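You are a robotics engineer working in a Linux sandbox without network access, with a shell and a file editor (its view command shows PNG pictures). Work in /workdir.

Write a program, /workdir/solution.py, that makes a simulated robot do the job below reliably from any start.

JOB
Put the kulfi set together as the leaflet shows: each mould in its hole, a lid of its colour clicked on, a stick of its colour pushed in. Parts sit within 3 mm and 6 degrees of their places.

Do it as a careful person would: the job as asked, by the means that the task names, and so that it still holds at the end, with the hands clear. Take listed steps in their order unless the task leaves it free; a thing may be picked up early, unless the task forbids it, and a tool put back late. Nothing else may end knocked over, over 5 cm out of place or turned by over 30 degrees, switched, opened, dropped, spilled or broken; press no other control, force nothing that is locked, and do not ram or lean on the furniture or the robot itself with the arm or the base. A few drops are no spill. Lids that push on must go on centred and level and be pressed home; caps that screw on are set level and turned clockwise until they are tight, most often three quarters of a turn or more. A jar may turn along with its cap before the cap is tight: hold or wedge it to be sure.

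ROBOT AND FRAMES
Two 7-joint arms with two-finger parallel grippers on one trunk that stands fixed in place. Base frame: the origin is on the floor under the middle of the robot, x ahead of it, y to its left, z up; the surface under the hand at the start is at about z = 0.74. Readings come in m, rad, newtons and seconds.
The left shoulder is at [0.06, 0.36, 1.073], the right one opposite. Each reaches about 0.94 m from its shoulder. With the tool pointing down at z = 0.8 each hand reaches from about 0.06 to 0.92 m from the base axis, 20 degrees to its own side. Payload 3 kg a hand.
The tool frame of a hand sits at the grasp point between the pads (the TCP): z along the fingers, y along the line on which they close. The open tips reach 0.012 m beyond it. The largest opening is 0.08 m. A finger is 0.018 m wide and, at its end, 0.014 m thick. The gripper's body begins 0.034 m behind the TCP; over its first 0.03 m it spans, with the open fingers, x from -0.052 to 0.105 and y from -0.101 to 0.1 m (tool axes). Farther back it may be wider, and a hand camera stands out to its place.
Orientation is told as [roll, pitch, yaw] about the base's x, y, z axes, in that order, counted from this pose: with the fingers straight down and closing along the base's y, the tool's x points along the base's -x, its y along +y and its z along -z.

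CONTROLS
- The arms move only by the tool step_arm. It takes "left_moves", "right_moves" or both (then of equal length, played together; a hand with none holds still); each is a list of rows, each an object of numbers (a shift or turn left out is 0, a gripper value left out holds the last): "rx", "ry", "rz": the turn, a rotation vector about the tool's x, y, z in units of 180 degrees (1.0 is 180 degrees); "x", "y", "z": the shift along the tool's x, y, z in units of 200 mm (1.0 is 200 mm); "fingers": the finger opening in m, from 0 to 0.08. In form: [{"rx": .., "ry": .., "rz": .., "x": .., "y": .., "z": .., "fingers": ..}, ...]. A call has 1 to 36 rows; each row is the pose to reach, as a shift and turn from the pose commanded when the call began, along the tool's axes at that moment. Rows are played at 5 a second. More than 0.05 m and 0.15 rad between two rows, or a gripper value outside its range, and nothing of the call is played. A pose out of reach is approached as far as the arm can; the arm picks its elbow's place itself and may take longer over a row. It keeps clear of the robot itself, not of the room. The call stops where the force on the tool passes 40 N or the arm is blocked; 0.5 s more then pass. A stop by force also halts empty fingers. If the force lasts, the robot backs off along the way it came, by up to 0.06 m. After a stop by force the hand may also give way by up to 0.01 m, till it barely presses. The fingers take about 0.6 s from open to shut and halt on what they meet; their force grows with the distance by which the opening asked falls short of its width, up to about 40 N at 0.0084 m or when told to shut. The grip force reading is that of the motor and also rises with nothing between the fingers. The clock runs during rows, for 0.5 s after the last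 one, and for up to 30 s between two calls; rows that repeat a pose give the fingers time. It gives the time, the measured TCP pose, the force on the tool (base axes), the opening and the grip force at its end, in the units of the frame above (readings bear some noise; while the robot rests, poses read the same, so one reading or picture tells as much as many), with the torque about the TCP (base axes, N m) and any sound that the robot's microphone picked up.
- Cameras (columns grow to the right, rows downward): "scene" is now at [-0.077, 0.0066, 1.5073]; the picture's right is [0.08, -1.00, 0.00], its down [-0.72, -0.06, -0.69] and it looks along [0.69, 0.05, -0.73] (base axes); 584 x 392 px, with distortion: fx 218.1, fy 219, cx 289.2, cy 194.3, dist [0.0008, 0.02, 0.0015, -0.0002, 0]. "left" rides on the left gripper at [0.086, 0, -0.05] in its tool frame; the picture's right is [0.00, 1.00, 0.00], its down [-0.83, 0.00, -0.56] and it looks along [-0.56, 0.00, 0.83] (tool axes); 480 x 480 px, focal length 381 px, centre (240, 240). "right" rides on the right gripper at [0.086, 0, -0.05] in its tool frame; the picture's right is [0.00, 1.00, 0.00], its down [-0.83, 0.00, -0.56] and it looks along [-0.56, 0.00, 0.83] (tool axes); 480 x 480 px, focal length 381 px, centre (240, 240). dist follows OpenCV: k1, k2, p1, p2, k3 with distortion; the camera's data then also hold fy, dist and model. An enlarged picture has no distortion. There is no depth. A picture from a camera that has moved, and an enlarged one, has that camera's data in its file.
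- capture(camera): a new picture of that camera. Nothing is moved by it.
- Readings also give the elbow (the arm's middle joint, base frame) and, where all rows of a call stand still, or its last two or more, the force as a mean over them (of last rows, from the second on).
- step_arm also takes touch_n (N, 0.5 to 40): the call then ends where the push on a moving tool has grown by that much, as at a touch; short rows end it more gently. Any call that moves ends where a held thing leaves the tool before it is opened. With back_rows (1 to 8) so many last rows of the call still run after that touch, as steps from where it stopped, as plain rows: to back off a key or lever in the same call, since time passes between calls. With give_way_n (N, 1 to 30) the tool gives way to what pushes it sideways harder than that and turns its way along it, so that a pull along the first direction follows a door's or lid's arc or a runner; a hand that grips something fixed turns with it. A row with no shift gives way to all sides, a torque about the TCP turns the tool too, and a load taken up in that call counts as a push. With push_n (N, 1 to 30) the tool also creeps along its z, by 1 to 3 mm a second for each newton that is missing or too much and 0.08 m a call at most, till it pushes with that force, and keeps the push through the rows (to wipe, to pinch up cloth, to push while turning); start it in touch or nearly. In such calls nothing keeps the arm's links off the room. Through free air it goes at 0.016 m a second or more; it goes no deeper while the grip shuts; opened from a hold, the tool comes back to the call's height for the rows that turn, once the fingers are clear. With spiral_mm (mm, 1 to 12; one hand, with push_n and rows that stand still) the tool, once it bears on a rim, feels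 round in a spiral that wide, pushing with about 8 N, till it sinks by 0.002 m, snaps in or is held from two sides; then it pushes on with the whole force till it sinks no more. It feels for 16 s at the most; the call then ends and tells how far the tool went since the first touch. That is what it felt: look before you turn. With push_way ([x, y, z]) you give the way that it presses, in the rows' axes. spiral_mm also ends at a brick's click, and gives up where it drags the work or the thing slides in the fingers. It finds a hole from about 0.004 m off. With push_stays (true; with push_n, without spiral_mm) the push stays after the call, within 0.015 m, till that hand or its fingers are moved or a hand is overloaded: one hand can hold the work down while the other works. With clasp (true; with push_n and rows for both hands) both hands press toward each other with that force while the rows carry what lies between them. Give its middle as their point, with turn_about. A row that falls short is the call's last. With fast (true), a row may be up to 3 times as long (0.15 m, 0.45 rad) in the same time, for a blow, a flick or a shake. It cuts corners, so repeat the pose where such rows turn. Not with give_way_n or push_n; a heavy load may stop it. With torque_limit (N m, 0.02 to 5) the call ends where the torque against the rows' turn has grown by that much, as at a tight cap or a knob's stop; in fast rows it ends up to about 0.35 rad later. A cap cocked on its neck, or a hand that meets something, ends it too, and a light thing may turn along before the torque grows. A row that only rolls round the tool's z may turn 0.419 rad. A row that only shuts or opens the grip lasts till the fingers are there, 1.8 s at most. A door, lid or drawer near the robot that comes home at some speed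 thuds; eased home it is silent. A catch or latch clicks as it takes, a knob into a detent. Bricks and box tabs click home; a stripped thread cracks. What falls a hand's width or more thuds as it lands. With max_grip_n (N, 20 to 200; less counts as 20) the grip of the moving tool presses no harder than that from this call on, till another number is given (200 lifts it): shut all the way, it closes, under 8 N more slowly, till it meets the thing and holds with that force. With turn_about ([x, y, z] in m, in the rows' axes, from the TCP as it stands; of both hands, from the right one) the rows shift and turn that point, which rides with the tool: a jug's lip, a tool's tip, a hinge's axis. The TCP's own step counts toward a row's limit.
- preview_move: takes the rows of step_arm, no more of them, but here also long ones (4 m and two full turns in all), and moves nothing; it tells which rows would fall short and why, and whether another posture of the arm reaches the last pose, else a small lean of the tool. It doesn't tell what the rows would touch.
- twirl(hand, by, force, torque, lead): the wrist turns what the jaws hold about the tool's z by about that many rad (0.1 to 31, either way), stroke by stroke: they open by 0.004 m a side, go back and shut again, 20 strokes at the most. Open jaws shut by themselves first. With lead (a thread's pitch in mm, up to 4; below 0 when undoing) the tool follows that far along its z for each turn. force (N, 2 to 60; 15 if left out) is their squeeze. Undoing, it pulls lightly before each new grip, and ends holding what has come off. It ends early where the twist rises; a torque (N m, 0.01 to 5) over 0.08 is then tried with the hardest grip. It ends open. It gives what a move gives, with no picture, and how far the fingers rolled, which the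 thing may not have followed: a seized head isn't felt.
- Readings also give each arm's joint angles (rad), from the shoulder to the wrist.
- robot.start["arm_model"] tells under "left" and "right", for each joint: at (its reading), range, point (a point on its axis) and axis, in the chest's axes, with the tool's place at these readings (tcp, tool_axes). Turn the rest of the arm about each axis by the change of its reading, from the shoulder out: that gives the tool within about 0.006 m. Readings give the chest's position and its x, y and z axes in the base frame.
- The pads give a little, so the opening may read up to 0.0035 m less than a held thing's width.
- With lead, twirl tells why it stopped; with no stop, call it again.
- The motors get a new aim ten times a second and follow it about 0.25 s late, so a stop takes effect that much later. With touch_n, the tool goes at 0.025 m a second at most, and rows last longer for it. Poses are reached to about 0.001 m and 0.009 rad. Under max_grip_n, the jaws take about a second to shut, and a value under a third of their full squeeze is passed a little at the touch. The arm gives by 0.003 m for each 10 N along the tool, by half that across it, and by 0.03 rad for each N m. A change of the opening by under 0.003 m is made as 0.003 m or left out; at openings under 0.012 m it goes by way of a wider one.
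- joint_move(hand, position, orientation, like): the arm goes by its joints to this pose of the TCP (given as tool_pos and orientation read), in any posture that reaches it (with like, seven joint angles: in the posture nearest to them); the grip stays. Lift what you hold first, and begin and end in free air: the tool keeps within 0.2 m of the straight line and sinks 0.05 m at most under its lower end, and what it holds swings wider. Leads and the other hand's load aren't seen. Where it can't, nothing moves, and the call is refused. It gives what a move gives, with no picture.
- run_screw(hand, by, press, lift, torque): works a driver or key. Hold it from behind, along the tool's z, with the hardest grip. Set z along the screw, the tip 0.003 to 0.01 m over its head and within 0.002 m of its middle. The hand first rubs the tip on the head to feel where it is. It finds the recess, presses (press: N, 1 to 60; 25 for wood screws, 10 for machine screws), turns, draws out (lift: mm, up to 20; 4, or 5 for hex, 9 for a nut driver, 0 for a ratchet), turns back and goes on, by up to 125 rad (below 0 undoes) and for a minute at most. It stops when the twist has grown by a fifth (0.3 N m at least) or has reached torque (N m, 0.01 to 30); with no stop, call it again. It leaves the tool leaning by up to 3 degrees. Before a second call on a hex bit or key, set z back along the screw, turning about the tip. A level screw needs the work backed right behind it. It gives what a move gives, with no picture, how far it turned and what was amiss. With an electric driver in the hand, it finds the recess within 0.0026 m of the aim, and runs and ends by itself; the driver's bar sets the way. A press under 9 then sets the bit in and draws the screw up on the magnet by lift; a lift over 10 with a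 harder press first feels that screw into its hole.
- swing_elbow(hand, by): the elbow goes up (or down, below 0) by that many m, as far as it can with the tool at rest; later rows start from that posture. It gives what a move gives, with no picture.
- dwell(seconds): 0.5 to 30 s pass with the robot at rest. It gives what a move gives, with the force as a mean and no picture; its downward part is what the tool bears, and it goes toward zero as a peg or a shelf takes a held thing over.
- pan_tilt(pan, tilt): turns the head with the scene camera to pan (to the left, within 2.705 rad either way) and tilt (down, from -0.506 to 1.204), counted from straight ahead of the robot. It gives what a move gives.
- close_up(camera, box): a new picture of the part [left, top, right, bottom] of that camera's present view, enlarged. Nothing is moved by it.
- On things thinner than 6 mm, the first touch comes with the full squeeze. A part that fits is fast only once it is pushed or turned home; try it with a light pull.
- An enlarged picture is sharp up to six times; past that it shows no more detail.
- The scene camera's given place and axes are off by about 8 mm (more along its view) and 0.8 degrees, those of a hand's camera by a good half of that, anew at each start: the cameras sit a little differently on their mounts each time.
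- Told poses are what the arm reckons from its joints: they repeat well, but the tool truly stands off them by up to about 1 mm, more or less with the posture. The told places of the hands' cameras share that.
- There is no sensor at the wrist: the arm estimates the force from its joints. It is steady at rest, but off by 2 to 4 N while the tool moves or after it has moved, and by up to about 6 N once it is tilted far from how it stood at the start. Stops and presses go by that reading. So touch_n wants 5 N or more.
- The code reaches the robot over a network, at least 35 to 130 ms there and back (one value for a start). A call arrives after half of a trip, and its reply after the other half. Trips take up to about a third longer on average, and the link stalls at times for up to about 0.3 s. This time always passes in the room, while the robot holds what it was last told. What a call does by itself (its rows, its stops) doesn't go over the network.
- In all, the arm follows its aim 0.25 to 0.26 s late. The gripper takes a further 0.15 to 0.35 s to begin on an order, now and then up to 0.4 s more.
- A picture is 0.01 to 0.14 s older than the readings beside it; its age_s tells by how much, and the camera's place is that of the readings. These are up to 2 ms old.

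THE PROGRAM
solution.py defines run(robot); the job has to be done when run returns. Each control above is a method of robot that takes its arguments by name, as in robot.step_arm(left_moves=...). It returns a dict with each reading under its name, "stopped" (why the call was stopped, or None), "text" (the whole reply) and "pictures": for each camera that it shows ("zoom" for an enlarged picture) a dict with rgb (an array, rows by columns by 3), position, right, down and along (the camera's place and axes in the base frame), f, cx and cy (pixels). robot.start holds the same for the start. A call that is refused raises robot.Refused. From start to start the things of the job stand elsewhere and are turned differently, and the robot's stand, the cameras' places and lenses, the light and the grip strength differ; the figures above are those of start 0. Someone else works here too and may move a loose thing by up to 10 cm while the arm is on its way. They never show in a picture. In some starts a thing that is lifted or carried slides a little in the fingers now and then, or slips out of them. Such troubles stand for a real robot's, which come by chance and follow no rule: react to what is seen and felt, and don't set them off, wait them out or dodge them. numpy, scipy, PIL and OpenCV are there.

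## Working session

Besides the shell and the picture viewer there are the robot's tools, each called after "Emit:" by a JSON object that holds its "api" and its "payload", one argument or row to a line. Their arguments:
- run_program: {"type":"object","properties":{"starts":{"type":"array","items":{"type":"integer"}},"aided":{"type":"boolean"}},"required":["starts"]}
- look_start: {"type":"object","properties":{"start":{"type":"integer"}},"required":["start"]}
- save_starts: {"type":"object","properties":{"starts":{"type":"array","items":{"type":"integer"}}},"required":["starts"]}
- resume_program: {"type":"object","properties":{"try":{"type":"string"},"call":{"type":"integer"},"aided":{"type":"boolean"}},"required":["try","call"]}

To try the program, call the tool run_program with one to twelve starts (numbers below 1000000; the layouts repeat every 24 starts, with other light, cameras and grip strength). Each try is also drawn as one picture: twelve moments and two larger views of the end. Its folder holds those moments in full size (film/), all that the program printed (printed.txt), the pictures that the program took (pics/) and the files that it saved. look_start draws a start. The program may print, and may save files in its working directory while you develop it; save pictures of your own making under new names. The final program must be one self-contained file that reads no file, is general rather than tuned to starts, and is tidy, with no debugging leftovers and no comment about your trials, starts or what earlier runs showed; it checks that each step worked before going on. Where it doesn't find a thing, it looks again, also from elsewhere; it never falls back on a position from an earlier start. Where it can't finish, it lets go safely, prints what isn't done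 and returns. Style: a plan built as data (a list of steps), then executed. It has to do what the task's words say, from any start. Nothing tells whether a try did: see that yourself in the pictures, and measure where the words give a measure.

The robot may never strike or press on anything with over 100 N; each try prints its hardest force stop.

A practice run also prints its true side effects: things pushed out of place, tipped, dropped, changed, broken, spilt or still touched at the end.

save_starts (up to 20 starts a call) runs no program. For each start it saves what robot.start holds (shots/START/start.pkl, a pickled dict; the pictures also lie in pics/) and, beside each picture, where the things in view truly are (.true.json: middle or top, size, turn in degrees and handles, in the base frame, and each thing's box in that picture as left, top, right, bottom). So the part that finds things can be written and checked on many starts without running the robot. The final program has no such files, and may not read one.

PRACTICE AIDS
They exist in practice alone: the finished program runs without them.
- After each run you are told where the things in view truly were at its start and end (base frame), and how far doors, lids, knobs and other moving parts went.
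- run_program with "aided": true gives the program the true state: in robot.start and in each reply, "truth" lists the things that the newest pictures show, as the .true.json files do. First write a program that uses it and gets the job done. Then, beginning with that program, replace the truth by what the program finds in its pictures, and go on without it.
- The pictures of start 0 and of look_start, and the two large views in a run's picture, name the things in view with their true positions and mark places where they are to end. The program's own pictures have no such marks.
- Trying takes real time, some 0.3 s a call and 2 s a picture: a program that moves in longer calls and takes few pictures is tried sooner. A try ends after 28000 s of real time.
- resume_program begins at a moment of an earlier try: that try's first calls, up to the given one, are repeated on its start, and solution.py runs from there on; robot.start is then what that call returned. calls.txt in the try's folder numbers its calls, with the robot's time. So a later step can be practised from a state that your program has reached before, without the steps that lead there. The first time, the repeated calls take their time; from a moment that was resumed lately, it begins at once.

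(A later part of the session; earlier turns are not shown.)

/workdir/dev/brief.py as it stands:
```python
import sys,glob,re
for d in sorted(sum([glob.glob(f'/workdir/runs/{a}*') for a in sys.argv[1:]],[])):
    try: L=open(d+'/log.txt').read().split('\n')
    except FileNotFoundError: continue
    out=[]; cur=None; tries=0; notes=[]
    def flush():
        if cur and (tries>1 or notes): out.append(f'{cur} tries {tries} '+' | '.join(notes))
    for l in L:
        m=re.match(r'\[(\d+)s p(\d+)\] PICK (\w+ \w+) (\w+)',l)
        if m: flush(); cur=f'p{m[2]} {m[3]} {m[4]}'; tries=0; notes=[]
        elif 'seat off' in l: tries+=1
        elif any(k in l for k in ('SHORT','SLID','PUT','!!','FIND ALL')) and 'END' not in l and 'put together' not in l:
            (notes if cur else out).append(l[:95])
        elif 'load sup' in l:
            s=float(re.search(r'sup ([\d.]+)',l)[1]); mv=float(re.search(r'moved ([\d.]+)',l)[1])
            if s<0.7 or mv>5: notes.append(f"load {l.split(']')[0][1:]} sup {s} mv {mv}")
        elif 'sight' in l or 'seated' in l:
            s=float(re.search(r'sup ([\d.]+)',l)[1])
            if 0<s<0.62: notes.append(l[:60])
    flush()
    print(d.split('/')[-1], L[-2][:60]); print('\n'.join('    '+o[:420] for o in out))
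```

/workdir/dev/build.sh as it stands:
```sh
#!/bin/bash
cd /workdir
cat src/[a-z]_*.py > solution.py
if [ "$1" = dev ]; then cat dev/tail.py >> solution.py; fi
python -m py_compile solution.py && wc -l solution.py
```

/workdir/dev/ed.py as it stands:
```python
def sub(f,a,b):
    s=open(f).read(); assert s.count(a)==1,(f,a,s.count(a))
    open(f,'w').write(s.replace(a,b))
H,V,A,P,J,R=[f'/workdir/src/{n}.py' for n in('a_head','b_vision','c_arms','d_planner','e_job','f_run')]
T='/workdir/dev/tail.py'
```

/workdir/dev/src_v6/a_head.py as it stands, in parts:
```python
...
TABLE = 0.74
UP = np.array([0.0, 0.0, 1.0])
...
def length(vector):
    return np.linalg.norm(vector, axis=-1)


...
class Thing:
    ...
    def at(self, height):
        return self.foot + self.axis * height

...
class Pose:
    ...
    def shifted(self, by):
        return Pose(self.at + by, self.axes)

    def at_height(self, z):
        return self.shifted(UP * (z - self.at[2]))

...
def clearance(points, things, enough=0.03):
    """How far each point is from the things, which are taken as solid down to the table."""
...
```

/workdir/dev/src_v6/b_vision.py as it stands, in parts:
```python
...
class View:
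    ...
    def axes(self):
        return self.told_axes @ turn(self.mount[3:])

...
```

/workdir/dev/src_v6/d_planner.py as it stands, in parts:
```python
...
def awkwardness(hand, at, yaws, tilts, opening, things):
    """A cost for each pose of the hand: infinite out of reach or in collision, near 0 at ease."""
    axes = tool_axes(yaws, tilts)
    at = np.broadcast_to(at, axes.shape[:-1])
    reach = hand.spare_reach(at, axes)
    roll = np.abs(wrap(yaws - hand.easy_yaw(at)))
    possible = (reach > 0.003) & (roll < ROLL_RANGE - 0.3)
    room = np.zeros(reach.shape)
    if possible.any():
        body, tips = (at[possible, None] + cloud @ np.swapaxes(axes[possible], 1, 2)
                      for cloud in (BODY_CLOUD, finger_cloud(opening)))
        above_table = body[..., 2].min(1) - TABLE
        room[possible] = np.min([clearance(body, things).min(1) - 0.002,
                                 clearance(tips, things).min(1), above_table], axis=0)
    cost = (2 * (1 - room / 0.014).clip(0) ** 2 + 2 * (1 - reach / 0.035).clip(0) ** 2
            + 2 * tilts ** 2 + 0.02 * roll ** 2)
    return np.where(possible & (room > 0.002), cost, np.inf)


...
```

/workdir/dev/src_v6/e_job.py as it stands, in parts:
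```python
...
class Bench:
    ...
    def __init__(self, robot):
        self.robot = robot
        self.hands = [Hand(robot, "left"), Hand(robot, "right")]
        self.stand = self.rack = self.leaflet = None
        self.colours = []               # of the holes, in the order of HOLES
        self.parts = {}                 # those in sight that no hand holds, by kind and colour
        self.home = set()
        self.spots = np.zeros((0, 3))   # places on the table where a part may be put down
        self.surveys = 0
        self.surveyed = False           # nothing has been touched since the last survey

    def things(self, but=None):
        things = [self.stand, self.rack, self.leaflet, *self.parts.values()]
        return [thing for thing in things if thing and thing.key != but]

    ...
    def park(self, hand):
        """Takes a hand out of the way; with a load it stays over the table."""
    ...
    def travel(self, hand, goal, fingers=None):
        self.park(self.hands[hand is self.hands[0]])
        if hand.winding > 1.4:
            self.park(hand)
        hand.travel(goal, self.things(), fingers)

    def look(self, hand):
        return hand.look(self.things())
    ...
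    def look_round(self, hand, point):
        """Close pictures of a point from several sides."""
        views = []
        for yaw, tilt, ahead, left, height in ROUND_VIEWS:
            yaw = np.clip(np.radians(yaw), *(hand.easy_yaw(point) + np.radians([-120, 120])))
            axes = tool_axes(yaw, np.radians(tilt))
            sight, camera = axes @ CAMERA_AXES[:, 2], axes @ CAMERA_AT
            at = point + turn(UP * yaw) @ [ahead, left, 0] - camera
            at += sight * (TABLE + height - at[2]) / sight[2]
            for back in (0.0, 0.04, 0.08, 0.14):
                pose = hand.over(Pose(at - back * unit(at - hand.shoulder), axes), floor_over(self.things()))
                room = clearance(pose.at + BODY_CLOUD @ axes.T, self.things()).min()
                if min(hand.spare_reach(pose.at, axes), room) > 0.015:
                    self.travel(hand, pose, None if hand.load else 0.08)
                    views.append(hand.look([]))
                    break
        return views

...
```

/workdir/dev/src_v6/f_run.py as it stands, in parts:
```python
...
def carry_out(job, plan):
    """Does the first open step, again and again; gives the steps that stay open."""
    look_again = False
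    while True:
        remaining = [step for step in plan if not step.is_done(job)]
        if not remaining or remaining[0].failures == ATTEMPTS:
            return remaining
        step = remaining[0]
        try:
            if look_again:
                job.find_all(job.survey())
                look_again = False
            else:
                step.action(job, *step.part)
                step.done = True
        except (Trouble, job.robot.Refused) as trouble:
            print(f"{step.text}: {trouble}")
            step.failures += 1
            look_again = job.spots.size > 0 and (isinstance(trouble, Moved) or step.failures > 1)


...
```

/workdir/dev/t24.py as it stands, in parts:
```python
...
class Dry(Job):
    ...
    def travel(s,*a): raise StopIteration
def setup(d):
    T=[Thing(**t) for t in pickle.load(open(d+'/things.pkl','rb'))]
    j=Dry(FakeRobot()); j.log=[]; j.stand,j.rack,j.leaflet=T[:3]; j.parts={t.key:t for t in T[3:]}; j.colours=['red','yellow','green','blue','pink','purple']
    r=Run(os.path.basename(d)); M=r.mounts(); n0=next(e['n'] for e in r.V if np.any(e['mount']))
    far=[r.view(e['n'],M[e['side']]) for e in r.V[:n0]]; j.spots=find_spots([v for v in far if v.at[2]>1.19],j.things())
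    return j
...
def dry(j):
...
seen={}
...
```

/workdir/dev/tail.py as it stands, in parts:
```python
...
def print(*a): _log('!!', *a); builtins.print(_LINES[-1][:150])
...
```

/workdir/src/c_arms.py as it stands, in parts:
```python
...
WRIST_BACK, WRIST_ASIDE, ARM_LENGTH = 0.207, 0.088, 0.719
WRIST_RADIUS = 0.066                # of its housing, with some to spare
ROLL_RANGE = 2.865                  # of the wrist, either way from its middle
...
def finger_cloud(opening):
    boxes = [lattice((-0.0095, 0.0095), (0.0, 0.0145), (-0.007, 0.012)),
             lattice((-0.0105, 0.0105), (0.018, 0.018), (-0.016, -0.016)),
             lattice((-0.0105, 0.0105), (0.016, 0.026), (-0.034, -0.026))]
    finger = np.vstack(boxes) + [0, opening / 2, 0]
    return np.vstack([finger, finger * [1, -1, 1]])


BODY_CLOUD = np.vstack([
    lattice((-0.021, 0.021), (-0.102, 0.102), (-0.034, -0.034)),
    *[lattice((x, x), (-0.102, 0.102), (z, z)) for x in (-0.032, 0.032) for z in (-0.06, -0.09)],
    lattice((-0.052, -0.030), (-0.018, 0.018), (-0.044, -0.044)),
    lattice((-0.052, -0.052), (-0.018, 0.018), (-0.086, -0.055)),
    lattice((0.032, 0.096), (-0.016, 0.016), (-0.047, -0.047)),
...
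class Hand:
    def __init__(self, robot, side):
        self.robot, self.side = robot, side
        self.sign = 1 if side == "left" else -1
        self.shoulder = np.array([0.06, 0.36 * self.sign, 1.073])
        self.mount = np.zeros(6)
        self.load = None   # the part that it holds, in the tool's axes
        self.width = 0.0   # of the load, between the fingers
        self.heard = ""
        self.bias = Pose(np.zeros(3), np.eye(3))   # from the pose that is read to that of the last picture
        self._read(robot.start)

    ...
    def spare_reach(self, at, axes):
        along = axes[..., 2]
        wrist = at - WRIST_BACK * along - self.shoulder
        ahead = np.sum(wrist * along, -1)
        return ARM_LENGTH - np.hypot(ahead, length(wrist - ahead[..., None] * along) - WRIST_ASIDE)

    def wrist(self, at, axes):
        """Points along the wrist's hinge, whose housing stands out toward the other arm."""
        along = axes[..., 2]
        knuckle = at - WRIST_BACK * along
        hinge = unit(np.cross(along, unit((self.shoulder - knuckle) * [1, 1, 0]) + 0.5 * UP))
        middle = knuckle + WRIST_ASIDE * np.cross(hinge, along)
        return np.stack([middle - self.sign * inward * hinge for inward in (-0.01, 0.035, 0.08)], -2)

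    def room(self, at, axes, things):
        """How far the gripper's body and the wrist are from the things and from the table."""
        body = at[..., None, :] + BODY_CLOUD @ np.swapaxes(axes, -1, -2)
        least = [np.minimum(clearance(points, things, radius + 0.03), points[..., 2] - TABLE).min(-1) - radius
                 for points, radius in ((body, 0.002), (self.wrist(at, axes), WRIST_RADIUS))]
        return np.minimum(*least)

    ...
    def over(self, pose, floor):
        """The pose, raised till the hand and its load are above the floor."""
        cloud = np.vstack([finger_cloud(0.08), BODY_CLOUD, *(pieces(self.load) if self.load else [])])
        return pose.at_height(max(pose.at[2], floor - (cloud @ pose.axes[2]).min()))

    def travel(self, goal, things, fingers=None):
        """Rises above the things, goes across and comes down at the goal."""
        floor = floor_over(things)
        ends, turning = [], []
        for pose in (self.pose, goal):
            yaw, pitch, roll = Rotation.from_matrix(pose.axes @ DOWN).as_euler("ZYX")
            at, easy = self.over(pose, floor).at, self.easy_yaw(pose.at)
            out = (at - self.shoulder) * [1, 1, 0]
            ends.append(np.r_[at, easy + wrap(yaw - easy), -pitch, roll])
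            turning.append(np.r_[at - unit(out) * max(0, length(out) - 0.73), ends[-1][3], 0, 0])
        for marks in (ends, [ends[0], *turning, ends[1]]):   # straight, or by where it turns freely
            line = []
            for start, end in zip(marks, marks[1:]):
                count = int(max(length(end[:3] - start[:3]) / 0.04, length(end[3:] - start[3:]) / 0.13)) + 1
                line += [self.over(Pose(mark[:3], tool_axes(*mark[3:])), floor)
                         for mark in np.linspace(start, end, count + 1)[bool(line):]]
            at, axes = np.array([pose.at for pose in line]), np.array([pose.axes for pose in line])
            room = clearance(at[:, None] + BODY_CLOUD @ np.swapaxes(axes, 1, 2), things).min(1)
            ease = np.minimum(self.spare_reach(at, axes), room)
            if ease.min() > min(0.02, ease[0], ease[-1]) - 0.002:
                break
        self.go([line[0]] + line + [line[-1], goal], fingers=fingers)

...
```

```bash
cd /workdir; python - <<'E'
exec(open('/workdir/dev/ed.py').read())
sub(A,'WRIST_RADIUS = 0.066 ','WRIST_RADIUS = 0.070 ')
sub(A,'''        return pose.at_height(max(pose.at[2], floor - (cloud @ pose.axes[2]).min()))
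''','''        wrist = self.wrist(pose.at, pose.axes)[:, 2] - WRIST_RADIUS
        return pose.shifted(UP * max(0, floor - min(pose.at[2] + (cloud @ pose.axes[2]).min(), wrist.min())))
''')
sub(A,'''            room = clearance(at[:, None] + BODY_CLOUD @ np.swapaxes(axes, 1, 2), things).min(1)
            ease = np.minimum(self.spare_reach(at, axes), room)
''','''            ease = np.minimum(self.spare_reach(at, axes), self.room(at, axes, things))
''')
sub(A,'''        self.heard = ""
        self.bias''','''        self.heard = ""
        self.setbacks = []   # the poses at which a step went wrong
        self.bias''')
sub(J,'''                room = clearance(pose.at + BODY_CLOUD @ axes.T, self.things()).min()
                if min(hand.spare_reach(pose.at, axes), room) > 0.015:
''','''                if min(hand.spare_reach(pose.at, axes), hand.room(pose.at, axes, self.things())) > 0.013:
''')
sub(P,'''        body, tips = (at[possible, None] + cloud @ np.swapaxes(axes[possible], 1, 2)
                      for cloud in (BODY_CLOUD, finger_cloud(opening)))
        above_table = body[..., 2].min(1) - TABLE
        room[possible] = np.min([clearance(body, things).min(1) - 0.002,
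                                 clearance(tips, things).min(1), above_table], axis=0)
    cost = (2 * (1 - room / 0.014).clip(0) ** 2 + 2 * (1 - reach / 0.035).clip(0) ** 2
            + 2 * tilts ** 2 + 0.02 * roll ** 2)
''','''        tips = at[possible, None] + finger_cloud(opening) @ np.swapaxes(axes[possible], 1, 2)
        room[possible] = np.minimum(hand.room(at[possible], axes[possible], things), clearance(tips, things).min(1))
    cost = (2 * (1 - room / 0.014).clip(0) ** 2 + 2 * (1 - reach / 0.035).clip(0) ** 2
            + 2 * tilts ** 2 + 0.02 * roll ** 2)
    for pose in hand.setbacks:
        unlike = np.sum((axes - pose.axes) ** 2, (-2, -1))
        cost = cost + 0.5 * np.exp(-unlike / 0.3) * (length(at - pose.at) < 0.16)
''')
sub(J,'''        self.surveys = 0
''','''        self.busy = self.hands[0]       # the hand that was last sent somewhere
        self.surveys = 0
''')
sub(J,'''            self.park(hand)
        hand.travel(goal, self.things(), fingers)
''','''            self.park(hand)
        self.busy = hand
        hand.travel(goal, self.things(), fingers)
''')
sub(R,'''            step.failures += 1
''','''            step.failures += 1
            job.busy.setbacks.append(job.busy.pose)
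''')
E
dev/build.sh dev; (timeout 560 python dev/t24.py 0 1 2 3 4 5 6 7 8 9 10 11 > dev/o1.txt 2>&1 &  timeout 560 python dev/t24.py 12 13 14 15 16 17 18 19 20 21 22 23 > dev/o2.txt 2>&1; wait); cat dev/o1.txt dev/o2.txt
```

```text
1892 solution.py
0 ['STAND'] 13s
1 ['STAND', 'pick green lid 0.9 ins 0.0', 'pick yellow lid 1.8 ins 0.9', 'pick red lid 1.3 ins 0.5'] 12s
2 ['pick blue lid 0.0 PUT 1.0', 'STAND'] 15s
3 ['STAND'] 14s
4 ['STAND', 'pick blue lid 2.3b ins 0.1'] 15s
5 ['STAND'] 13s
6 ['pick blue lid 0.0 PUT 1.0', 'STAND'] 19s
7 ['STAND'] 13s
8 ['STAND'] 13s
9 ['STAND'] 13s
10 ['pick blue lid 0.5 PUT 1.2', 'STAND'] 16s
11 ['STAND', 'pick green lid 4.9b PUT 2.1'] 13s
12 ['pick purple lid 0.1 PUT 1.1', 'STAND', 'pick blue lid 2.4 PUT 1.7'] 19s
13 ['pick red mould 0.0 PUT 1.0', 'STAND', 'pick yellow lid 0.9 ins 0.6'] 12s
14 ['STAND'] 14s
15 ['STAND'] 11s
16 ['pick green lid 0.0 PUT 1.0', 'pick blue lid 1.1 PUT 1.5', 'STAND', 'pick pink mould 1.8 ins 1.0'] 16s
17 ['STAND', 'pick green lid 0.1 PUT 1.0'] 18s
18 ['STAND', 'pick green lid 1.1 ins 0.0'] 14s
19 ['STAND'] 12s
20 ['!!!!found no way to bring the green mould to its seat !!!!found no way to bring the green mould to its seat'] 11s
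21 ['pick yellow lid 0.0 PUT 1.0', 'pick green lid 0.0 PUT 1.0', 'pick pink lid 0.3 PUT 1.2', 'STAND', 'pick blue lid 0.9 ins 0.0'] 18s
22 ['STAND'] 15s
23 ['STAND'] 12s
```

```bash
cd /workdir; cat > dev/t45.py <<'E'
exec(open('/workdir/dev/t24.py').read().split("if __name__")[0])
print(seen[20]); j=setup(seen[20]); print([(t.name,t.foot.round(3).tolist()) for t in j.things()])
d=glob.glob('/workdir/runs/023*start20')[0]; j=setup(d); print(dry(j))
for s in (4,11,12):
    j=setup(seen[s]); print([(t.name,t.foot.round(3).tolist()) for t in j.things() if t.kind in('stand','lid','rack')]); dry(j); print(j.log, j.stand.foot)
E
python dev/t45.py
```

```text
/workdir/runs/024_start20
[('white stand', [0.696, 0.024, 0.74]), ('wood rack', [0.548, 0.104, 0.74]), ('white leaflet', [0.925, -0.066, 0.783]), ('red stick', [0.548, 0.081, 0.745]), ('yellow stick', [0.558, 0.216, 0.745]), ('green stick', [0.545, 0.036, 0.745]), ('blue stick', [0.552, 0.125, 0.745]), ('purple stick', [0.555, 0.17, 0.745]), ('pink stick', [0.542, -0.01, 0.745]), ('green lid', [0.752, -0.031, 0.82]), ('pink mould', [0.663, 0.012, 0.748]), ('yellow mould', [0.729, 0.035, 0.748]), ('blue mould', [0.639, 0.078, 0.748]), ('pink lid', [0.663, 0.012, 0.82]), ('red mould', [0.705, 0.101, 0.748]), ('yellow lid', [0.729, 0.035, 0.82]), ('purple mould', [0.686, -0.054, 0.748]), ('red lid', [0.705, 0.101, 0.82]), ('green mould', [0.752, -0.031, 0.748]), ('purple lid', [0.686, -0.054, 0.82]), ('blue lid', [0.775, -0.096, 0.74])]
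['pick yellow lid 0.1 PUT 1.1', 'STAND']
[('white stand', [0.704, 0.05, 0.74]), ('wood rack', [0.54, 0.032, 0.74]), ('red lid', [0.737, -0.138, 0.74]), ('yellow lid', [0.539, -0.294, 0.74]), ('green lid', [0.52, -0.185, 0.74]), ('blue lid', [0.819, 0.096, 0.74]), ('purple lid', [0.779, -0.283, 0.74]), ('pink lid', [0.673, -0.252, 0.74])]
['STAND', 'pick green mould 0.0', 'ins 0.0', 'pick yellow mould 0.0', 'ins 0.0', 'pick red mould 0.0', 'ins 0.0', 'pick purple mould 0.0', 'ins 0.0', 'pick pink mould 0.6', 'ins 0.6', 'pick blue mould 0.0', 'ins 0.0', 'pick green lid 0.0', 'ins 0.0', 'pick yellow lid 0.0', 'ins 0.0', 'pick red lid 0.1', 'ins 0.1', 'pick purple lid 0.0', 'ins 0.0', 'pick pink lid 0.0', 'ins 0.1', 'pick blue lid 2.3b', 'ins 0.1', 'pick green stick 0.0', 'ins 0.0', 'pick yellow stick 0.0', 'ins 0.0', 'pick red stick 0.0', 'ins 0.0', 'pick purple stick 0.0', 'ins 0.0', 'pick pink stick 0.0', 'ins 0.0', 'pick blue stick 0.0', 'ins 0.0'] [0.67 0.02 0.74]
[('white stand', [0.804, -0.051, 0.74]), ('wood rack', [0.604, 0.072, 0.74]), ('red lid', [0.606, -0.397, 0.74]), ('yellow lid', [0.693, -0.374, 0.74]), ('green lid', [0.9, 0.102, 0.74]), ('blue lid', [0.582, -0.177, 0.74]), ('purple lid', [0.653, -0.275, 0.74]), ('pink lid', [0.86, -0.328, 0.74])]
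['STAND', 'pick green lid 4.9b', 'PUT 2.1', 'pick green mould 0.6', 'ins 0.4', 'pick yellow mould 0.1', 'ins 0.1', 'pick red mould 0.0', 'ins 0.0', 'pick purple mould 0.0', 'ins 0.0', 'pick pink mould 0.1', 'ins 0.0', 'pick blue mould 0.0', 'ins 0.0', 'pick green lid 0.2', 'ins 0.3', 'pick yellow lid 0.0', 'ins 0.0', 'pick red lid 0.1', 'ins 0.2', 'pick purple lid 0.0', 'ins 0.0', 'pick pink lid 0.1', 'ins 0.1', 'pick blue lid 0.0', 'ins 0.0', 'pick green stick 0.0', 'ins 0.0', 'pick yellow stick 0.0', 'ins 0.0', 'pick red stick 0.0', 'ins 0.0', 'pick purple stick 0.0', 'ins 0.0', 'pick pink stick 0.0', 'ins 0.0', 'pick blue stick 0.0', 'ins 0.0'] [ 0.73 -0.02  0.74]
[('white stand', [0.785, 0.088, 0.74]), ('wood rack', [0.508, 0.168, 0.74]), ('red lid', [0.639, -0.154, 0.74]), ('yellow lid', [0.551, -0.284, 0.74]), ('green lid', [0.549, -0.15, 0.74]), ('blue lid', [0.894, -0.087, 0.74]), ('purple lid', [0.619, 0.141, 0.74]), ('pink lid', [0.577, -0.027, 0.74])]
['pick purple lid 0.1', 'PUT 1.1', 'STAND', 'pick blue lid 2.4', 'PUT 1.7', 'pick green mould 0.0', 'ins 0.0', 'pick yellow mould 0.0', 'ins 0.0', 'pick red mould 0.0', 'ins 0.0', 'pick purple mould 0.0', 'ins 0.0', 'pick pink mould 0.0', 'ins 0.0', 'pick blue mould 0.0', 'ins 0.0', 'pick green lid 0.0', 'ins 0.0', 'pick yellow lid 0.0', 'ins 0.0', 'pick red lid 0.1', 'ins 0.1', 'pick purple lid 0.0', 'ins 0.0', 'pick pink lid 0.7', 'ins 0.2', 'pick blue lid 0.0', 'ins 0.0', 'pick green stick 0.0', 'ins 0.0', 'pick yellow stick 0.0', 'ins 0.0', 'pick red stick 0.0', 'ins 0.0', 'pick purple stick 0.0', 'ins 0.0', 'pick pink stick 0.0', 'ins 0.0', 'pick blue stick 0.0', 'ins 0.0'] [ 0.69 -0.02  0.74]
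```

```bash
cd /workdir; mv runs/024_start20/things.pkl runs/024_start20/things_resumed.pkl; grep -n "PICK green lid" -A8 runs/026_start35/log.txt | head -30 | cut -c1-200; python dev/brief.py 026 | cut -c1-220 | head -70
```

```text
89:[390s p83] PICK green lid left cost 2.50 w 50 at [899.9 102.4 740. ] lean 0 yaw 170 tilt -35
90-[397s p84]    sight green lid sup 0.94 shift [0.3 1.3 1.3] err[1.2 0.7 1.3]
91-[403s p85]    sight green lid sup 0.95 shift [ 0.1 -0.2  0.2] err[1.3 0.6 1.5]
92-[405s p86]    sight green lid sup 0.94 shift [ 0.1 -0.2 -0.4] err[1.4 0.4 1.1]
93-[409s p87]    load sup 0.94 moved 0.8 foot [-8.9 -0.  12.2] axis [34. -0.] err[ 1.6 -0.4  1.7]
94-[409s p87]  INSERT cost 0.93 [768.4 -88.7 820. ] yaw 140 tilt -36
95-[414s p88]    load sup 0.90 moved 0.3 foot [-9.   0.  12.5] axis [33.8  0.1] err[ 1.6 -0.7  1.2]
96-[414s p88]    seat off [-0.  -0.7 -0.9] 
97-[422s p89]    stop touch 7.0 heard None z 0.8389 F [-0.8, 0.4, 1.1] gap 0.0491
026_start24 [761s p161] !! END cpu 102 home 18
    [94s p24] FIND ALL
    p83 red lid right tries 2 
026_start25 [774s p164] !! END cpu 107 home 18
    [88s p24] FIND ALL
    p90 purple lid right tries 3 
    p107 blue lid right tries 2 
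026_start27 [785s p172] !! END cpu 108 home 18
    [91s p24] FIND ALL
    p34 yellow mould left tries 0 [166s p35] !! fit the yellow mould: the yellow mould is not where it was | [204s p47] FIND ALL
026_start28 [828s p175] !! END cpu 109 home 18
    [89s p24] FIND ALL
    p41 red mould left tries 0 [211s p43] !! fit the red mould: the red mould is not where it was | [257s p55] FIND ALL
    p118 blue lid left tries 2 
026_start35 [861s p180] !! END cpu 108 home 18
    [89s p24] FIND ALL
    p48 purple mould left tries 0 [247s p50] !! fit the purple mould: the purple mould is not where it was | [285s p62] FIND ALL
    p97 red lid right tries 3 
    p121 blue lid right tries 3 
026_start36 [1156s p240] !! END cpu 135 home 11
    [84s p24] FIND ALL
    p24 purple lid left tries 0 [120s p28]  PUT cost 1.06 [572.6 620.  740. ] lean 0 yaw -20 tilt -10
    p82 yellow lid right tries 2 
    p112 blue lid right tries 0 [559s p114] !! fit the blue lid: the right hand met something on its way down | [601s p126] FIND ALL
    p126 blue lid right tries 0 [623s p128] !! fit the blue lid: the right hand met something on its way down | [664s p140] FIND ALL
    p140 blue lid right tries 0 [687s p142] !! fit the blue lid: the right hand met something on its way down | [729s p154] FIND ALL
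    p154 blue lid right tries 0 [751s p156] !! fit the blue lid: the right hand met something on its way down | [793s p168] FIND ALL
    p168 blue lid right tries 0 [816s p170] !! fit the blue lid: the right hand met something on its way down | [863s p182] FIND ALL
    p182 blue lid right tries 0 [887s p184] !! fit the blue lid: the right hand met something on its way down | [927s p196] FIND ALL
    p196 blue lid right tries 0 [949s p198] !! fit the blue lid: the right hand met something on its way down | [991s p210] FIND ALL
    p210 blue lid right tries 0 [1015s p212] !! fit the blue lid: the right hand met something on its way down | [1063s p224] FIND ALL
    p224 blue lid right tries 0 [1086s p226] !! fit the blue lid: the right hand met something on its way down | [1126s p238] FIND ALL
    p238 blue lid right tries 0 [1148s p240] !! fit the blue lid: the right hand met something on its way down | [1156s p240] !! Not done: fit the blue lid; fit the green stick; fit the yellow stick; fit the 
026_start40 [1188s p261] !! END cpu 158 home 18
    [83s p24] FIND ALL
    p24 green lid right tries 0 [114s p28]  PUT cost 1.00 [ 576.9 -300.   740. ] lean 0 yaw 50 tilt 0 | [124s p29] !! draw the stand into reach: the green lid slipped out of the fingers | [160s p41] FIND ALL | [185s p47]
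    p47 blue lid right tries 0 [211s p51]  PUT cost 1.61 [ 636.9 -420.   740. ] lean 0 yaw 40 tilt -32
    p98 green lid right tries 0 [467s p99] !! fit the green lid: the green lid lies the other way up
    p99 green lid left tries 0 [490s p103] !! fit the green lid: found no way to bring the green lid to its seat | [529s p115] FIND ALL | [529s p116]  PUT cost 7.58 [755.3 291.1 764.9] lean 90 yaw -100 tilt -56 | [556s p
    p130 green lid left tries 0 [604s p131] !! fit the green lid: the green lid lies the other way up | [648s p143] FIND ALL
    p143 green lid left tries 0 [672s p147]  PUT cost 8.51 [753.8 291.5 764.9] lean 90 yaw -110 tilt -56 | [686s p148] !! fit the green lid: the left hand met something on its way down | [727s p160] FIND ALL | [727s p161
    p163 green lid left tries 2 
    p185 purple lid right tries 5 
026_start45 [874s p179] !! END cpu 119 home 18
    [87s p24] FIND ALL
    p24 yellow lid right tries 0 [121s p28]  PUT cost 1.00 [ 700.6 -300.   740. ] lean 0 yaw 50 tilt 0
    p30 green lid right tries 0 [157s p34]  PUT cost 1.00 [ 620.6 -400.   740. ] lean 0 yaw 40 tilt 0
    p36 pink lid right tries 0 [194s p40]  PUT cost 1.25 [ 780.6 -400.   740. ] lean 0 yaw 40 tilt 20
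    p115 pink lid right tries 2 
```

Emit:
{"api": "run_program", "payload": {
  "starts": [59,60,64,37,41,30,42,34],
  "aided": true
}}

```text
start 59: the program ran to its end; ended at 803 s after 465 calls; force stops 0; side effects: none; picture: runs/029_start59/film.png
truly, at the start (base frame, m): kulfi stand middle [0.803, -0.051, 0.765], turned 24.0 degrees; red mould middle [0.636, 0.276, 0.78], turned -92.0 degrees; red stick middle [0.605, 0.049, 0.791], turned -87.0 degrees; yellow mould middle [0.72, 0.212, 0.78], turned -124.0 degrees; yellow stick middle [0.598, 0.184, 0.791], turned -87.0 degrees; green mould middle [0.912, 0.355, 0.78], turned 117.0 degrees; green stick middle [0.608, 0.004, 0.791], turned -87.0 degrees; blue mould middle [0.717, 0.314, 0.78], turned -88.0 degrees; blue stick middle [0.603, 0.094, 0.791], turned -87.0 degrees; pink mould middle [0.688, 0.128, 0.78], turned -130.0 degrees; pink stick middle [0.61, -0.041, 0.791], turned -87.0 degrees; purple mould middle [0.807, 0.22, 0.78], turned 32.0 degrees; purple stick middle [0.601, 0.139, 0.791], turned -87.0 degrees; red lid middle [0.606, -0.397, 0.749], turned 50.0 degrees; yellow lid middle [0.692, -0.375, 0.749], turned 50.0 degrees; green lid middle [0.899, 0.103, 0.749], turned 79.0 degrees
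truly, at the end (base frame, m): kulfi stand middle [0.728, -0.021, 0.765], turned 94.0 degrees; red mould middle [0.758, 0.051, 0.788], turned -113.0 degrees; red stick middle [0.759, 0.05, 0.826], turned -86.0 degrees; yellow mould middle [0.762, -0.018, 0.788], turned -132.0 degrees; yellow stick middle [0.762, -0.018, 0.826], turned -107.0 degrees; green mould middle [0.768, -0.088, 0.788], turned 65.0 degrees; green stick middle [0.768, -0.088, 0.826], turned -97.0 degrees; blue mould middle [0.689, 0.046, 0.788], turned -86.0 degrees; blue stick middle [0.689, 0.046, 0.826], turned -87.0 degrees; pink mould middle [0.693, -0.023, 0.788], turned -39.0 degrees; pink stick middle [0.693, -0.023, 0.826], turned -87.0 degrees; purple mould middle [0.698, -0.093, 0.788], turned 43.0 degrees; purple stick middle [0.698, -0.093, 0.826], turned -107.0 degrees; red lid middle [0.758, 0.051, 0.829], turned 67.0 degrees; yellow lid middle [0.762, -0.018, 0.829], turned 65.0 degrees; green lid middle [0.768, -0.088, 0.829], turned 66.0 degrees
[803s p167] !! The kulfi set is put together.
[803s p167] !! END cpu 104 home 18

start 60: the program ran to its end; ended at 981 s after 535 calls; force stops 0; side effects: none; picture: runs/029_start60/film.png
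truly, at the start (base frame, m): kulfi stand middle [0.784, 0.089, 0.765], turned -78.0 degrees; red mould middle [0.794, 0.295, 0.78], turned 37.0 degrees; red stick middle [0.508, 0.142, 0.791], turned -83.0 degrees; yellow mould middle [0.52, 0.356, 0.78], turned 19.0 degrees; yellow stick middle [0.492, 0.276, 0.791], turned -83.0 degrees; green mould middle [0.684, 0.356, 0.78], turned 111.0 degrees; green stick middle [0.514, 0.097, 0.791], turned -83.0 degrees; blue mould middle [0.656, 0.457, 0.78], turned -139.0 degrees; blue stick middle [0.503, 0.187, 0.791], turned -83.0 degrees; pink mould middle [0.628, 0.238, 0.78], turned 13.0 degrees; pink stick middle [0.52, 0.053, 0.791], turned -83.0 degrees; purple mould middle [0.766, 0.492, 0.78], turned 66.0 degrees; purple stick middle [0.497, 0.231, 0.791], turned -83.0 degrees; red lid middle [0.639, -0.153, 0.749], turned -111.0 degrees; yellow lid middle [0.551, -0.284, 0.749], turned 6.0 degrees; green lid middle [0.548, -0.15, 0.749], turned 151.0 degrees
truly, at the end (base frame, m): kulfi stand middle [0.696, -0.017, 0.765], turned -108.0 degrees; red mould middle [0.751, 0.039, 0.788], turned 67.0 degrees; red stick middle [0.752, 0.04, 0.826], turned -83.0 degrees; yellow mould middle [0.73, -0.028, 0.788], turned -11.0 degrees; yellow stick middle [0.73, -0.027, 0.826], turned -113.0 degrees; green mould middle [0.708, -0.093, 0.788], turned 83.0 degrees; green stick middle [0.708, -0.093, 0.826], turned -103.0 degrees; blue mould middle [0.684, 0.061, 0.788], turned 153.0 degrees; blue stick middle [0.685, 0.061, 0.826], turned -83.0 degrees; pink mould middle [0.663, -0.006, 0.788], turned 42.0 degrees; pink stick middle [0.664, -0.006, 0.826], turned -83.0 degrees; purple mould middle [0.642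, -0.072, 0.788], turned 26.0 degrees; purple stick middle [0.642, -0.073, 0.826], turned -105.0 degrees; red lid middle [0.751, 0.039, 0.829], turned -152.0 degrees; yellow lid middle [0.73, -0.028, 0.829], turned 66.0 degrees; green lid middle [0.708, -0.093, 0.829], turned 108.0 degrees
[275s p47] !! fit the green mould: the green mould is not where it was
[981s p198] !! The kulfi set is put together.
[981s p198] !! END cpu 136 home 18

start 64: the program ran to its end; ended at 931 s after 545 calls; force stops 0; side effects: none; picture: runs/029_start64/film.png
truly, at the start (base frame, m): kulfi stand middle [0.805, 0.171, 0.765], turned -14.0 degrees; red mould middle [0.518, 0.199, 0.78], turned 55.0 degrees; red stick middle [0.602, 0.075, 0.791], turned -90.0 degrees; yellow mould middle [0.753, 0.448, 0.78], turned 176.0 degrees; yellow stick middle [0.601, 0.21, 0.791], turned -90.0 degrees; green mould middle [0.831, 0.359, 0.78], turned -44.0 degrees; green stick middle [0.602, 0.03, 0.791], turned -90.0 degrees; blue mould middle [0.623, 0.41, 0.78], turned 25.0 degrees; blue stick middle [0.602, 0.12, 0.791], turned -90.0 degrees; pink mould middle [0.938, 0.469, 0.78], turned 137.0 degrees; pink stick middle [0.602, -0.015, 0.791], turned -90.0 degrees; purple mould middle [0.727, 0.625, 0.78], turned -72.0 degrees; purple stick middle [0.601, 0.165, 0.791], turned -90.0 degrees; red lid middle [0.872, -0.263, 0.749], turned 156.0 degrees; yellow lid middle [0.639, -0.215, 0.749], turned 164.0 degrees; green lid middle [0.743, -0.02, 0.749], turned 50.0 degrees
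truly, at the end (base frame, m): kulfi stand middle [0.731, 0.006, 0.765], turned -84.0 degrees; red mould middle [0.758, 0.079, 0.788], turned 35.0 degrees; red stick middle [0.758, 0.08, 0.826], turned -90.0 degrees; yellow mould middle [0.766, 0.01, 0.788], turned 166.0 degrees; yellow stick middle [0.766, 0.009, 0.826], turned -100.0 degrees; green mould middle [0.773, -0.059, 0.788], turned -51.0 degrees; green stick middle [0.773, -0.059, 0.826], turned -89.0 degrees; blue mould middle [0.688, 0.072, 0.788], turned 16.0 degrees; blue stick middle [0.688, 0.072, 0.826], turned -90.0 degrees; pink mould middle [0.697, 0.002, 0.788], turned 91.0 degrees; pink stick middle [0.697, 0.002, 0.826], turned -79.0 degrees; purple mould middle [0.704, -0.068, 0.788], turned -91.0 degrees; purple stick middle [0.705, -0.068, 0.826], turned -119.0 degrees; red lid middle [0.758, 0.079, 0.829], turned -164.0 degrees; yellow lid middle [0.766, 0.01, 0.829], turned 124.0 degrees; green lid middle [0.773, -0.059, 0.829], turned 89.0 degrees
[163s p34] !! draw the stand into reach: the blue lid slipped out of the fingers
[484s p101] !! fit the green lid: the green lid is not where it was
[931s p205] !! The kulfi set is put together.
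[931s p205] !! END cpu 126 home 18

start 37: the program ran to its end; ended at 863 s after 490 calls; force stops 0; side effects: none; picture: runs/029_start37/film.png
truly, at the start (base frame, m): kulfi stand middle [0.779, 0.213, 0.765], turned 73.0 degrees; red mould middle [0.685, 0.027, 0.78], turned 102.0 degrees; red stick middle [0.525, -0.02, 0.791], turned -96.0 degrees; yellow mould middle [0.633, -0.085, 0.78], turned -124.0 degrees; yellow stick middle [0.539, 0.114, 0.791], turned -96.0 degrees; green mould middle [0.523, 0.468, 0.78], turned 119.0 degrees; green stick middle [0.521, -0.065, 0.791], turned -96.0 degrees; blue mould middle [0.592, 0.394, 0.78], turned -5.0 degrees; blue stick middle [0.53, 0.025, 0.791], turned -96.0 degrees; pink mould middle [0.593, 0.301, 0.78], turned 49.0 degrees; pink stick middle [0.516, -0.11, 0.791], turned -96.0 degrees; purple mould middle [0.749, 0.41, 0.78], turned -74.0 degrees; purple stick middle [0.534, 0.069, 0.791], turned -96.0 degrees; red lid middle [0.677, -0.387, 0.749], turned -154.0 degrees; yellow lid middle [0.895, -0.19, 0.749], turned -133.0 degrees; green lid middle [0.757, -0.206, 0.749], turned -17.0 degrees
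truly, at the end (base frame, m): kulfi stand middle [0.66, 0.064, 0.765], turned 92.0 degrees; red mould middle [0.692, 0.135, 0.788], turned 82.0 degrees; red stick middle [0.693, 0.135, 0.826], turned -75.0 degrees; yellow mould middle [0.695, 0.065, 0.788], turned -134.0 degrees; yellow stick middle [0.695, 0.065, 0.826], turned -97.0 degrees; green mould middle [0.698, -0.005, 0.788], turned 80.0 degrees; green stick middle [0.698, -0.005, 0.826], turned -76.0 degrees; blue mould middle [0.623, 0.132, 0.788], turned -15.0 degrees; blue stick middle [0.623, 0.133, 0.826], turned -46.0 degrees; pink mould middle [0.624, 0.062, 0.788], turned 51.0 degrees; pink stick middle [0.624, 0.062, 0.826], turned -76.0 degrees; purple mould middle [0.627, -0.007, 0.788], turned -85.0 degrees; purple stick middle [0.628, -0.008, 0.826], turned -96.0 degrees; red lid middle [0.692, 0.135, 0.829], turned -145.0 degrees; yellow lid middle [0.695, 0.065, 0.829], turned 168.0 degrees; green lid middle [0.698, -0.005, 0.829], turned -25.0 degrees
[863s p178] !! The kulfi set is put together.
[863s p178] !! END cpu 114 home 18

start 41: the program ran to its end; ended at 912 s after 500 calls; force stops 0; side effects: none; picture: runs/029_start41/film.png
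truly, at the start (base frame, m): kulfi stand middle [0.773, 0.044, 0.765], turned -117.0 degrees; red mould middle [0.717, 0.449, 0.78], turned -32.0 degrees; red stick middle [0.488, -0.055, 0.791], turned -88.0 degrees; yellow mould middle [0.563, 0.299, 0.78], turned -24.0 degrees; yellow stick middle [0.484, 0.08, 0.791], turned -88.0 degrees; green mould middle [0.585, 0.092, 0.78], turned -16.0 degrees; green stick middle [0.49, -0.1, 0.791], turned -88.0 degrees; blue mould middle [0.644, 0.262, 0.78], turned -120.0 degrees; blue stick middle [0.487, -0.01, 0.791], turned -88.0 degrees; pink mould middle [0.815, 0.356, 0.78], turned 159.0 degrees; pink stick middle [0.491, -0.145, 0.791], turned -88.0 degrees; purple mould middle [0.686, 0.347, 0.78], turned 81.0 degrees; purple stick middle [0.485, 0.035, 0.791], turned -88.0 degrees; red lid middle [0.522, -0.348, 0.749], turned -169.0 degrees; yellow lid middle [0.831, -0.396, 0.749], turned -81.0 degrees; green lid middle [0.579, -0.045, 0.749], turned -108.0 degrees
truly, at the end (base frame, m): kulfi stand middle [0.775, -0.006, 0.765], turned -96.0 degrees; red mould middle [0.817, 0.059, 0.788], turned -39.0 degrees; red stick middle [0.818, 0.06, 0.826], turned -38.0 degrees; yellow mould middle [0.811, -0.01, 0.788], turned -54.0 degrees; yellow stick middle [0.811, -0.009, 0.826], turned 2.0 degrees; green mould middle [0.803, -0.079, 0.788], turned 65.0 degrees; green stick middle [0.802, -0.079, 0.826], turned -148.0 degrees; blue mould middle [0.748, 0.066, 0.788], turned -133.0 degrees; blue stick middle [0.749, 0.067, 0.826], turned -69.0 degrees; pink mould middle [0.74, -0.004, 0.788], turned 148.0 degrees; pink stick middle [0.741, -0.004, 0.826], turned -68.0 degrees; purple mould middle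 [0.733, -0.072, 0.788], turned 82.0 degrees; purple stick middle [0.734, -0.072, 0.826], turned -158.0 degrees; red lid middle [0.817, 0.059, 0.829], turned -166.0 degrees; yellow lid middle [0.811, -0.01, 0.829], turned -81.0 degrees; green lid middle [0.803, -0.079, 0.829], turned -146.0 degrees
[201s p38] !! fit the green mould: the white stand is not where it was
[912s p179] !! The kulfi set is put together.
[912s p179] !! END cpu 115 home 18

start 30: the program ran to its end; ended at 812 s after 452 calls; force stops 0; side effects: none; picture: runs/029_start30/film.png
truly, at the start (base frame, m): kulfi stand middle [0.792, -0.05, 0.765], turned 82.0 degrees; red mould middle [0.568, 0.315, 0.78], turned -6.0 degrees; red stick middle [0.514, 0.086, 0.791], turned -87.0 degrees; yellow mould middle [0.691, 0.296, 0.78], turned -30.0 degrees; yellow stick middle [0.508, 0.221, 0.791], turned -87.0 degrees; green mould middle [0.833, 0.11, 0.78], turned -171.0 degrees; green stick middle [0.516, 0.042, 0.791], turned -87.0 degrees; blue mould middle [0.688, 0.194, 0.78], turned 62.0 degrees; blue stick middle [0.512, 0.131, 0.791], turned -87.0 degrees; pink mould middle [0.644, 0.389, 0.78], turned 163.0 degrees; pink stick middle [0.519, -0.003, 0.791], turned -87.0 degrees; purple mould middle [0.567, 0.436, 0.78], turned 155.0 degrees; purple stick middle [0.51, 0.176, 0.791], turned -87.0 degrees; red lid middle [0.548, -0.335, 0.749], turned 14.0 degrees; yellow lid middle [0.769, -0.357, 0.749], turned 130.0 degrees; green lid middle [0.641, -0.294, 0.749], turned 162.0 degrees
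truly, at the end (base frame, m): kulfi stand middle [0.689, -0.003, 0.765], turned 122.0 degrees; red mould middle [0.682, 0.075, 0.788], turned -16.0 degrees; red stick middle [0.682, 0.076, 0.826], turned -77.0 degrees; yellow mould middle [0.718, 0.015, 0.788], turned -53.0 degrees; yellow stick middle [0.718, 0.015, 0.826], turned -97.0 degrees; green mould middle [0.756, -0.044, 0.788], turned 158.0 degrees; green stick middle [0.756, -0.044, 0.826], turned -108.0 degrees; blue mould middle [0.622, 0.038, 0.788], turned 23.0 degrees; blue stick middle [0.623, 0.038, 0.826], turned -88.0 degrees; pink mould middle [0.659, -0.021, 0.788], turned 103.0 degrees; pink stick middle [0.659, -0.022, 0.826], turned -88.0 degrees; purple mould middle [0.696, -0.082, 0.788], turned 96.0 degrees; purple stick middle [0.696, -0.082, 0.826], turned -88.0 degrees; red lid middle [0.682, 0.075, 0.829], turned 43.0 degrees; yellow lid middle [0.718, 0.015, 0.829], turned 158.0 degrees; green lid middle [0.756, -0.044, 0.829], turned -178.0 degrees
[812s p167] !! The kulfi set is put together.
[812s p167] !! END cpu 111 home 18

start 42: the program ran to its end; ended at 736 s after 428 calls; force stops 0; side effects: none; picture: runs/029_start42/film.png
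truly, at the start (base frame, m): kulfi stand middle [0.721, 0.14, 0.765], turned -95.0 degrees; red mould middle [0.591, 0.409, 0.78], turned 84.0 degrees; red stick middle [0.539, 0.07, 0.791], turned -89.0 degrees; yellow mould middle [0.791, 0.31, 0.78], turned -120.0 degrees; yellow stick middle [0.536, 0.205, 0.791], turned -89.0 degrees; green mould middle [0.709, 0.369, 0.78], turned -24.0 degrees; green stick middle [0.54, 0.025, 0.791], turned -89.0 degrees; blue mould middle [0.785, 0.458, 0.78], turned 29.0 degrees; blue stick middle [0.538, 0.115, 0.791], turned -89.0 degrees; pink mould middle [0.658, 0.499, 0.78], turned -173.0 degrees; pink stick middle [0.541, -0.02, 0.791], turned -89.0 degrees; purple mould middle [0.564, 0.288, 0.78], turned -136.0 degrees; purple stick middle [0.537, 0.16, 0.791], turned -89.0 degrees; red lid middle [0.636, -0.113, 0.749], turned 14.0 degrees; yellow lid middle [0.554, -0.118, 0.749], turned 89.0 degrees; green lid middle [0.777, -0.059, 0.749], turned -24.0 degrees
truly, at the end (base frame, m): kulfi stand middle [0.662, 0.067, 0.765], turned -84.0 degrees; red mould middle [0.691, 0.14, 0.788], turned 64.0 degrees; red stick middle [0.691, 0.14, 0.826], turned -68.0 degrees; yellow mould middle [0.697, 0.069, 0.788], turned -140.0 degrees; yellow stick middle [0.697, 0.069, 0.826], turned -99.0 degrees; green mould middle [0.704, 0.0, 0.788], turned -53.0 degrees; green stick middle [0.703, 0.0, 0.826], turned -79.0 degrees; blue mould middle [0.621, 0.132, 0.788], turned 18.0 degrees; blue stick middle [0.621, 0.132, 0.826], turned -89.0 degrees; pink mould middle [0.628, 0.063, 0.788], turned 167.0 degrees; pink stick middle [0.628, 0.063, 0.826], turned -68.0 degrees; purple mould middle [0.634, -0.007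, 0.788], turned -125.0 degrees; purple stick middle [0.635, -0.007, 0.826], turned -99.0 degrees; red lid middle [0.691, 0.14, 0.829], turned 5.0 degrees; yellow lid middle [0.697, 0.069, 0.829], turned 80.0 degrees; green lid middle [0.704, 0.0, 0.829], turned -62.0 degrees
[736s p159] !! The kulfi set is put together.
[736s p159] !! END cpu 99 home 18

start 34: the program ran to its end; ended at 793 s after 453 calls; force stops 0; side effects: none; picture: runs/029_start34/film.png
truly, at the start (base frame, m): kulfi stand middle [0.726, 0.086, 0.765], turned -11.0 degrees; red mould middle [0.628, 0.444, 0.78], turned 178.0 degrees; red stick middle [0.499, 0.083, 0.791], turned -93.0 degrees; yellow mould middle [0.589, 0.364, 0.78], turned 114.0 degrees; yellow stick middle [0.507, 0.218, 0.791], turned -93.0 degrees; green mould middle [0.773, 0.231, 0.78], turned -126.0 degrees; green stick middle [0.497, 0.038, 0.791], turned -93.0 degrees; blue mould middle [0.68, 0.281, 0.78], turned -150.0 degrees; blue stick middle [0.502, 0.128, 0.791], turned -93.0 degrees; pink mould middle [0.773, 0.34, 0.78], turned -173.0 degrees; pink stick middle [0.494, -0.006, 0.791], turned -93.0 degrees; purple mould middle [0.497, 0.369, 0.78], turned 74.0 degrees; purple stick middle [0.505, 0.173, 0.791], turned -93.0 degrees; red lid middle [0.704, -0.144, 0.749], turned -1.0 degrees; yellow lid middle [0.554, -0.313, 0.749], turned 135.0 degrees; green lid middle [0.618, -0.135, 0.749], turned -128.0 degrees
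truly, at the end (base frame, m): kulfi stand middle [0.665, 0.009, 0.765], turned -11.0 degrees; red mould middle [0.603, 0.058, 0.788], turned 159.0 degrees; red stick middle [0.604, 0.059, 0.826], turned -83.0 degrees; yellow mould middle [0.671, 0.043, 0.788], turned 89.0 degrees; yellow stick middle [0.671, 0.043, 0.826], turned -103.0 degrees; green mould middle [0.741, 0.03, 0.788], turned -135.0 degrees; green stick middle [0.741, 0.03, 0.826], turned -83.0 degrees; blue mould middle [0.589, -0.011, 0.788], turned -156.0 degrees; blue stick middle [0.59, -0.011, 0.826], turned -103.0 degrees; pink mould middle [0.658, -0.025, 0.788], turned 176.0 degrees; pink stick middle [0.659, -0.025, 0.826], turned -83.0 degrees; purple mould middle [0.727, -0.039, 0.788], turned 34.0 degrees; purple stick middle [0.728, -0.039, 0.826], turned -123.0 degrees; red lid middle [0.603, 0.058, 0.829], turned 69.0 degrees; yellow lid middle [0.671, 0.043, 0.829], turned 106.0 degrees; green lid middle [0.741, 0.03, 0.829], turned -156.0 degrees
[793s p167] !! The kulfi set is put together.
[793s p167] !! END cpu 108 home 18
```

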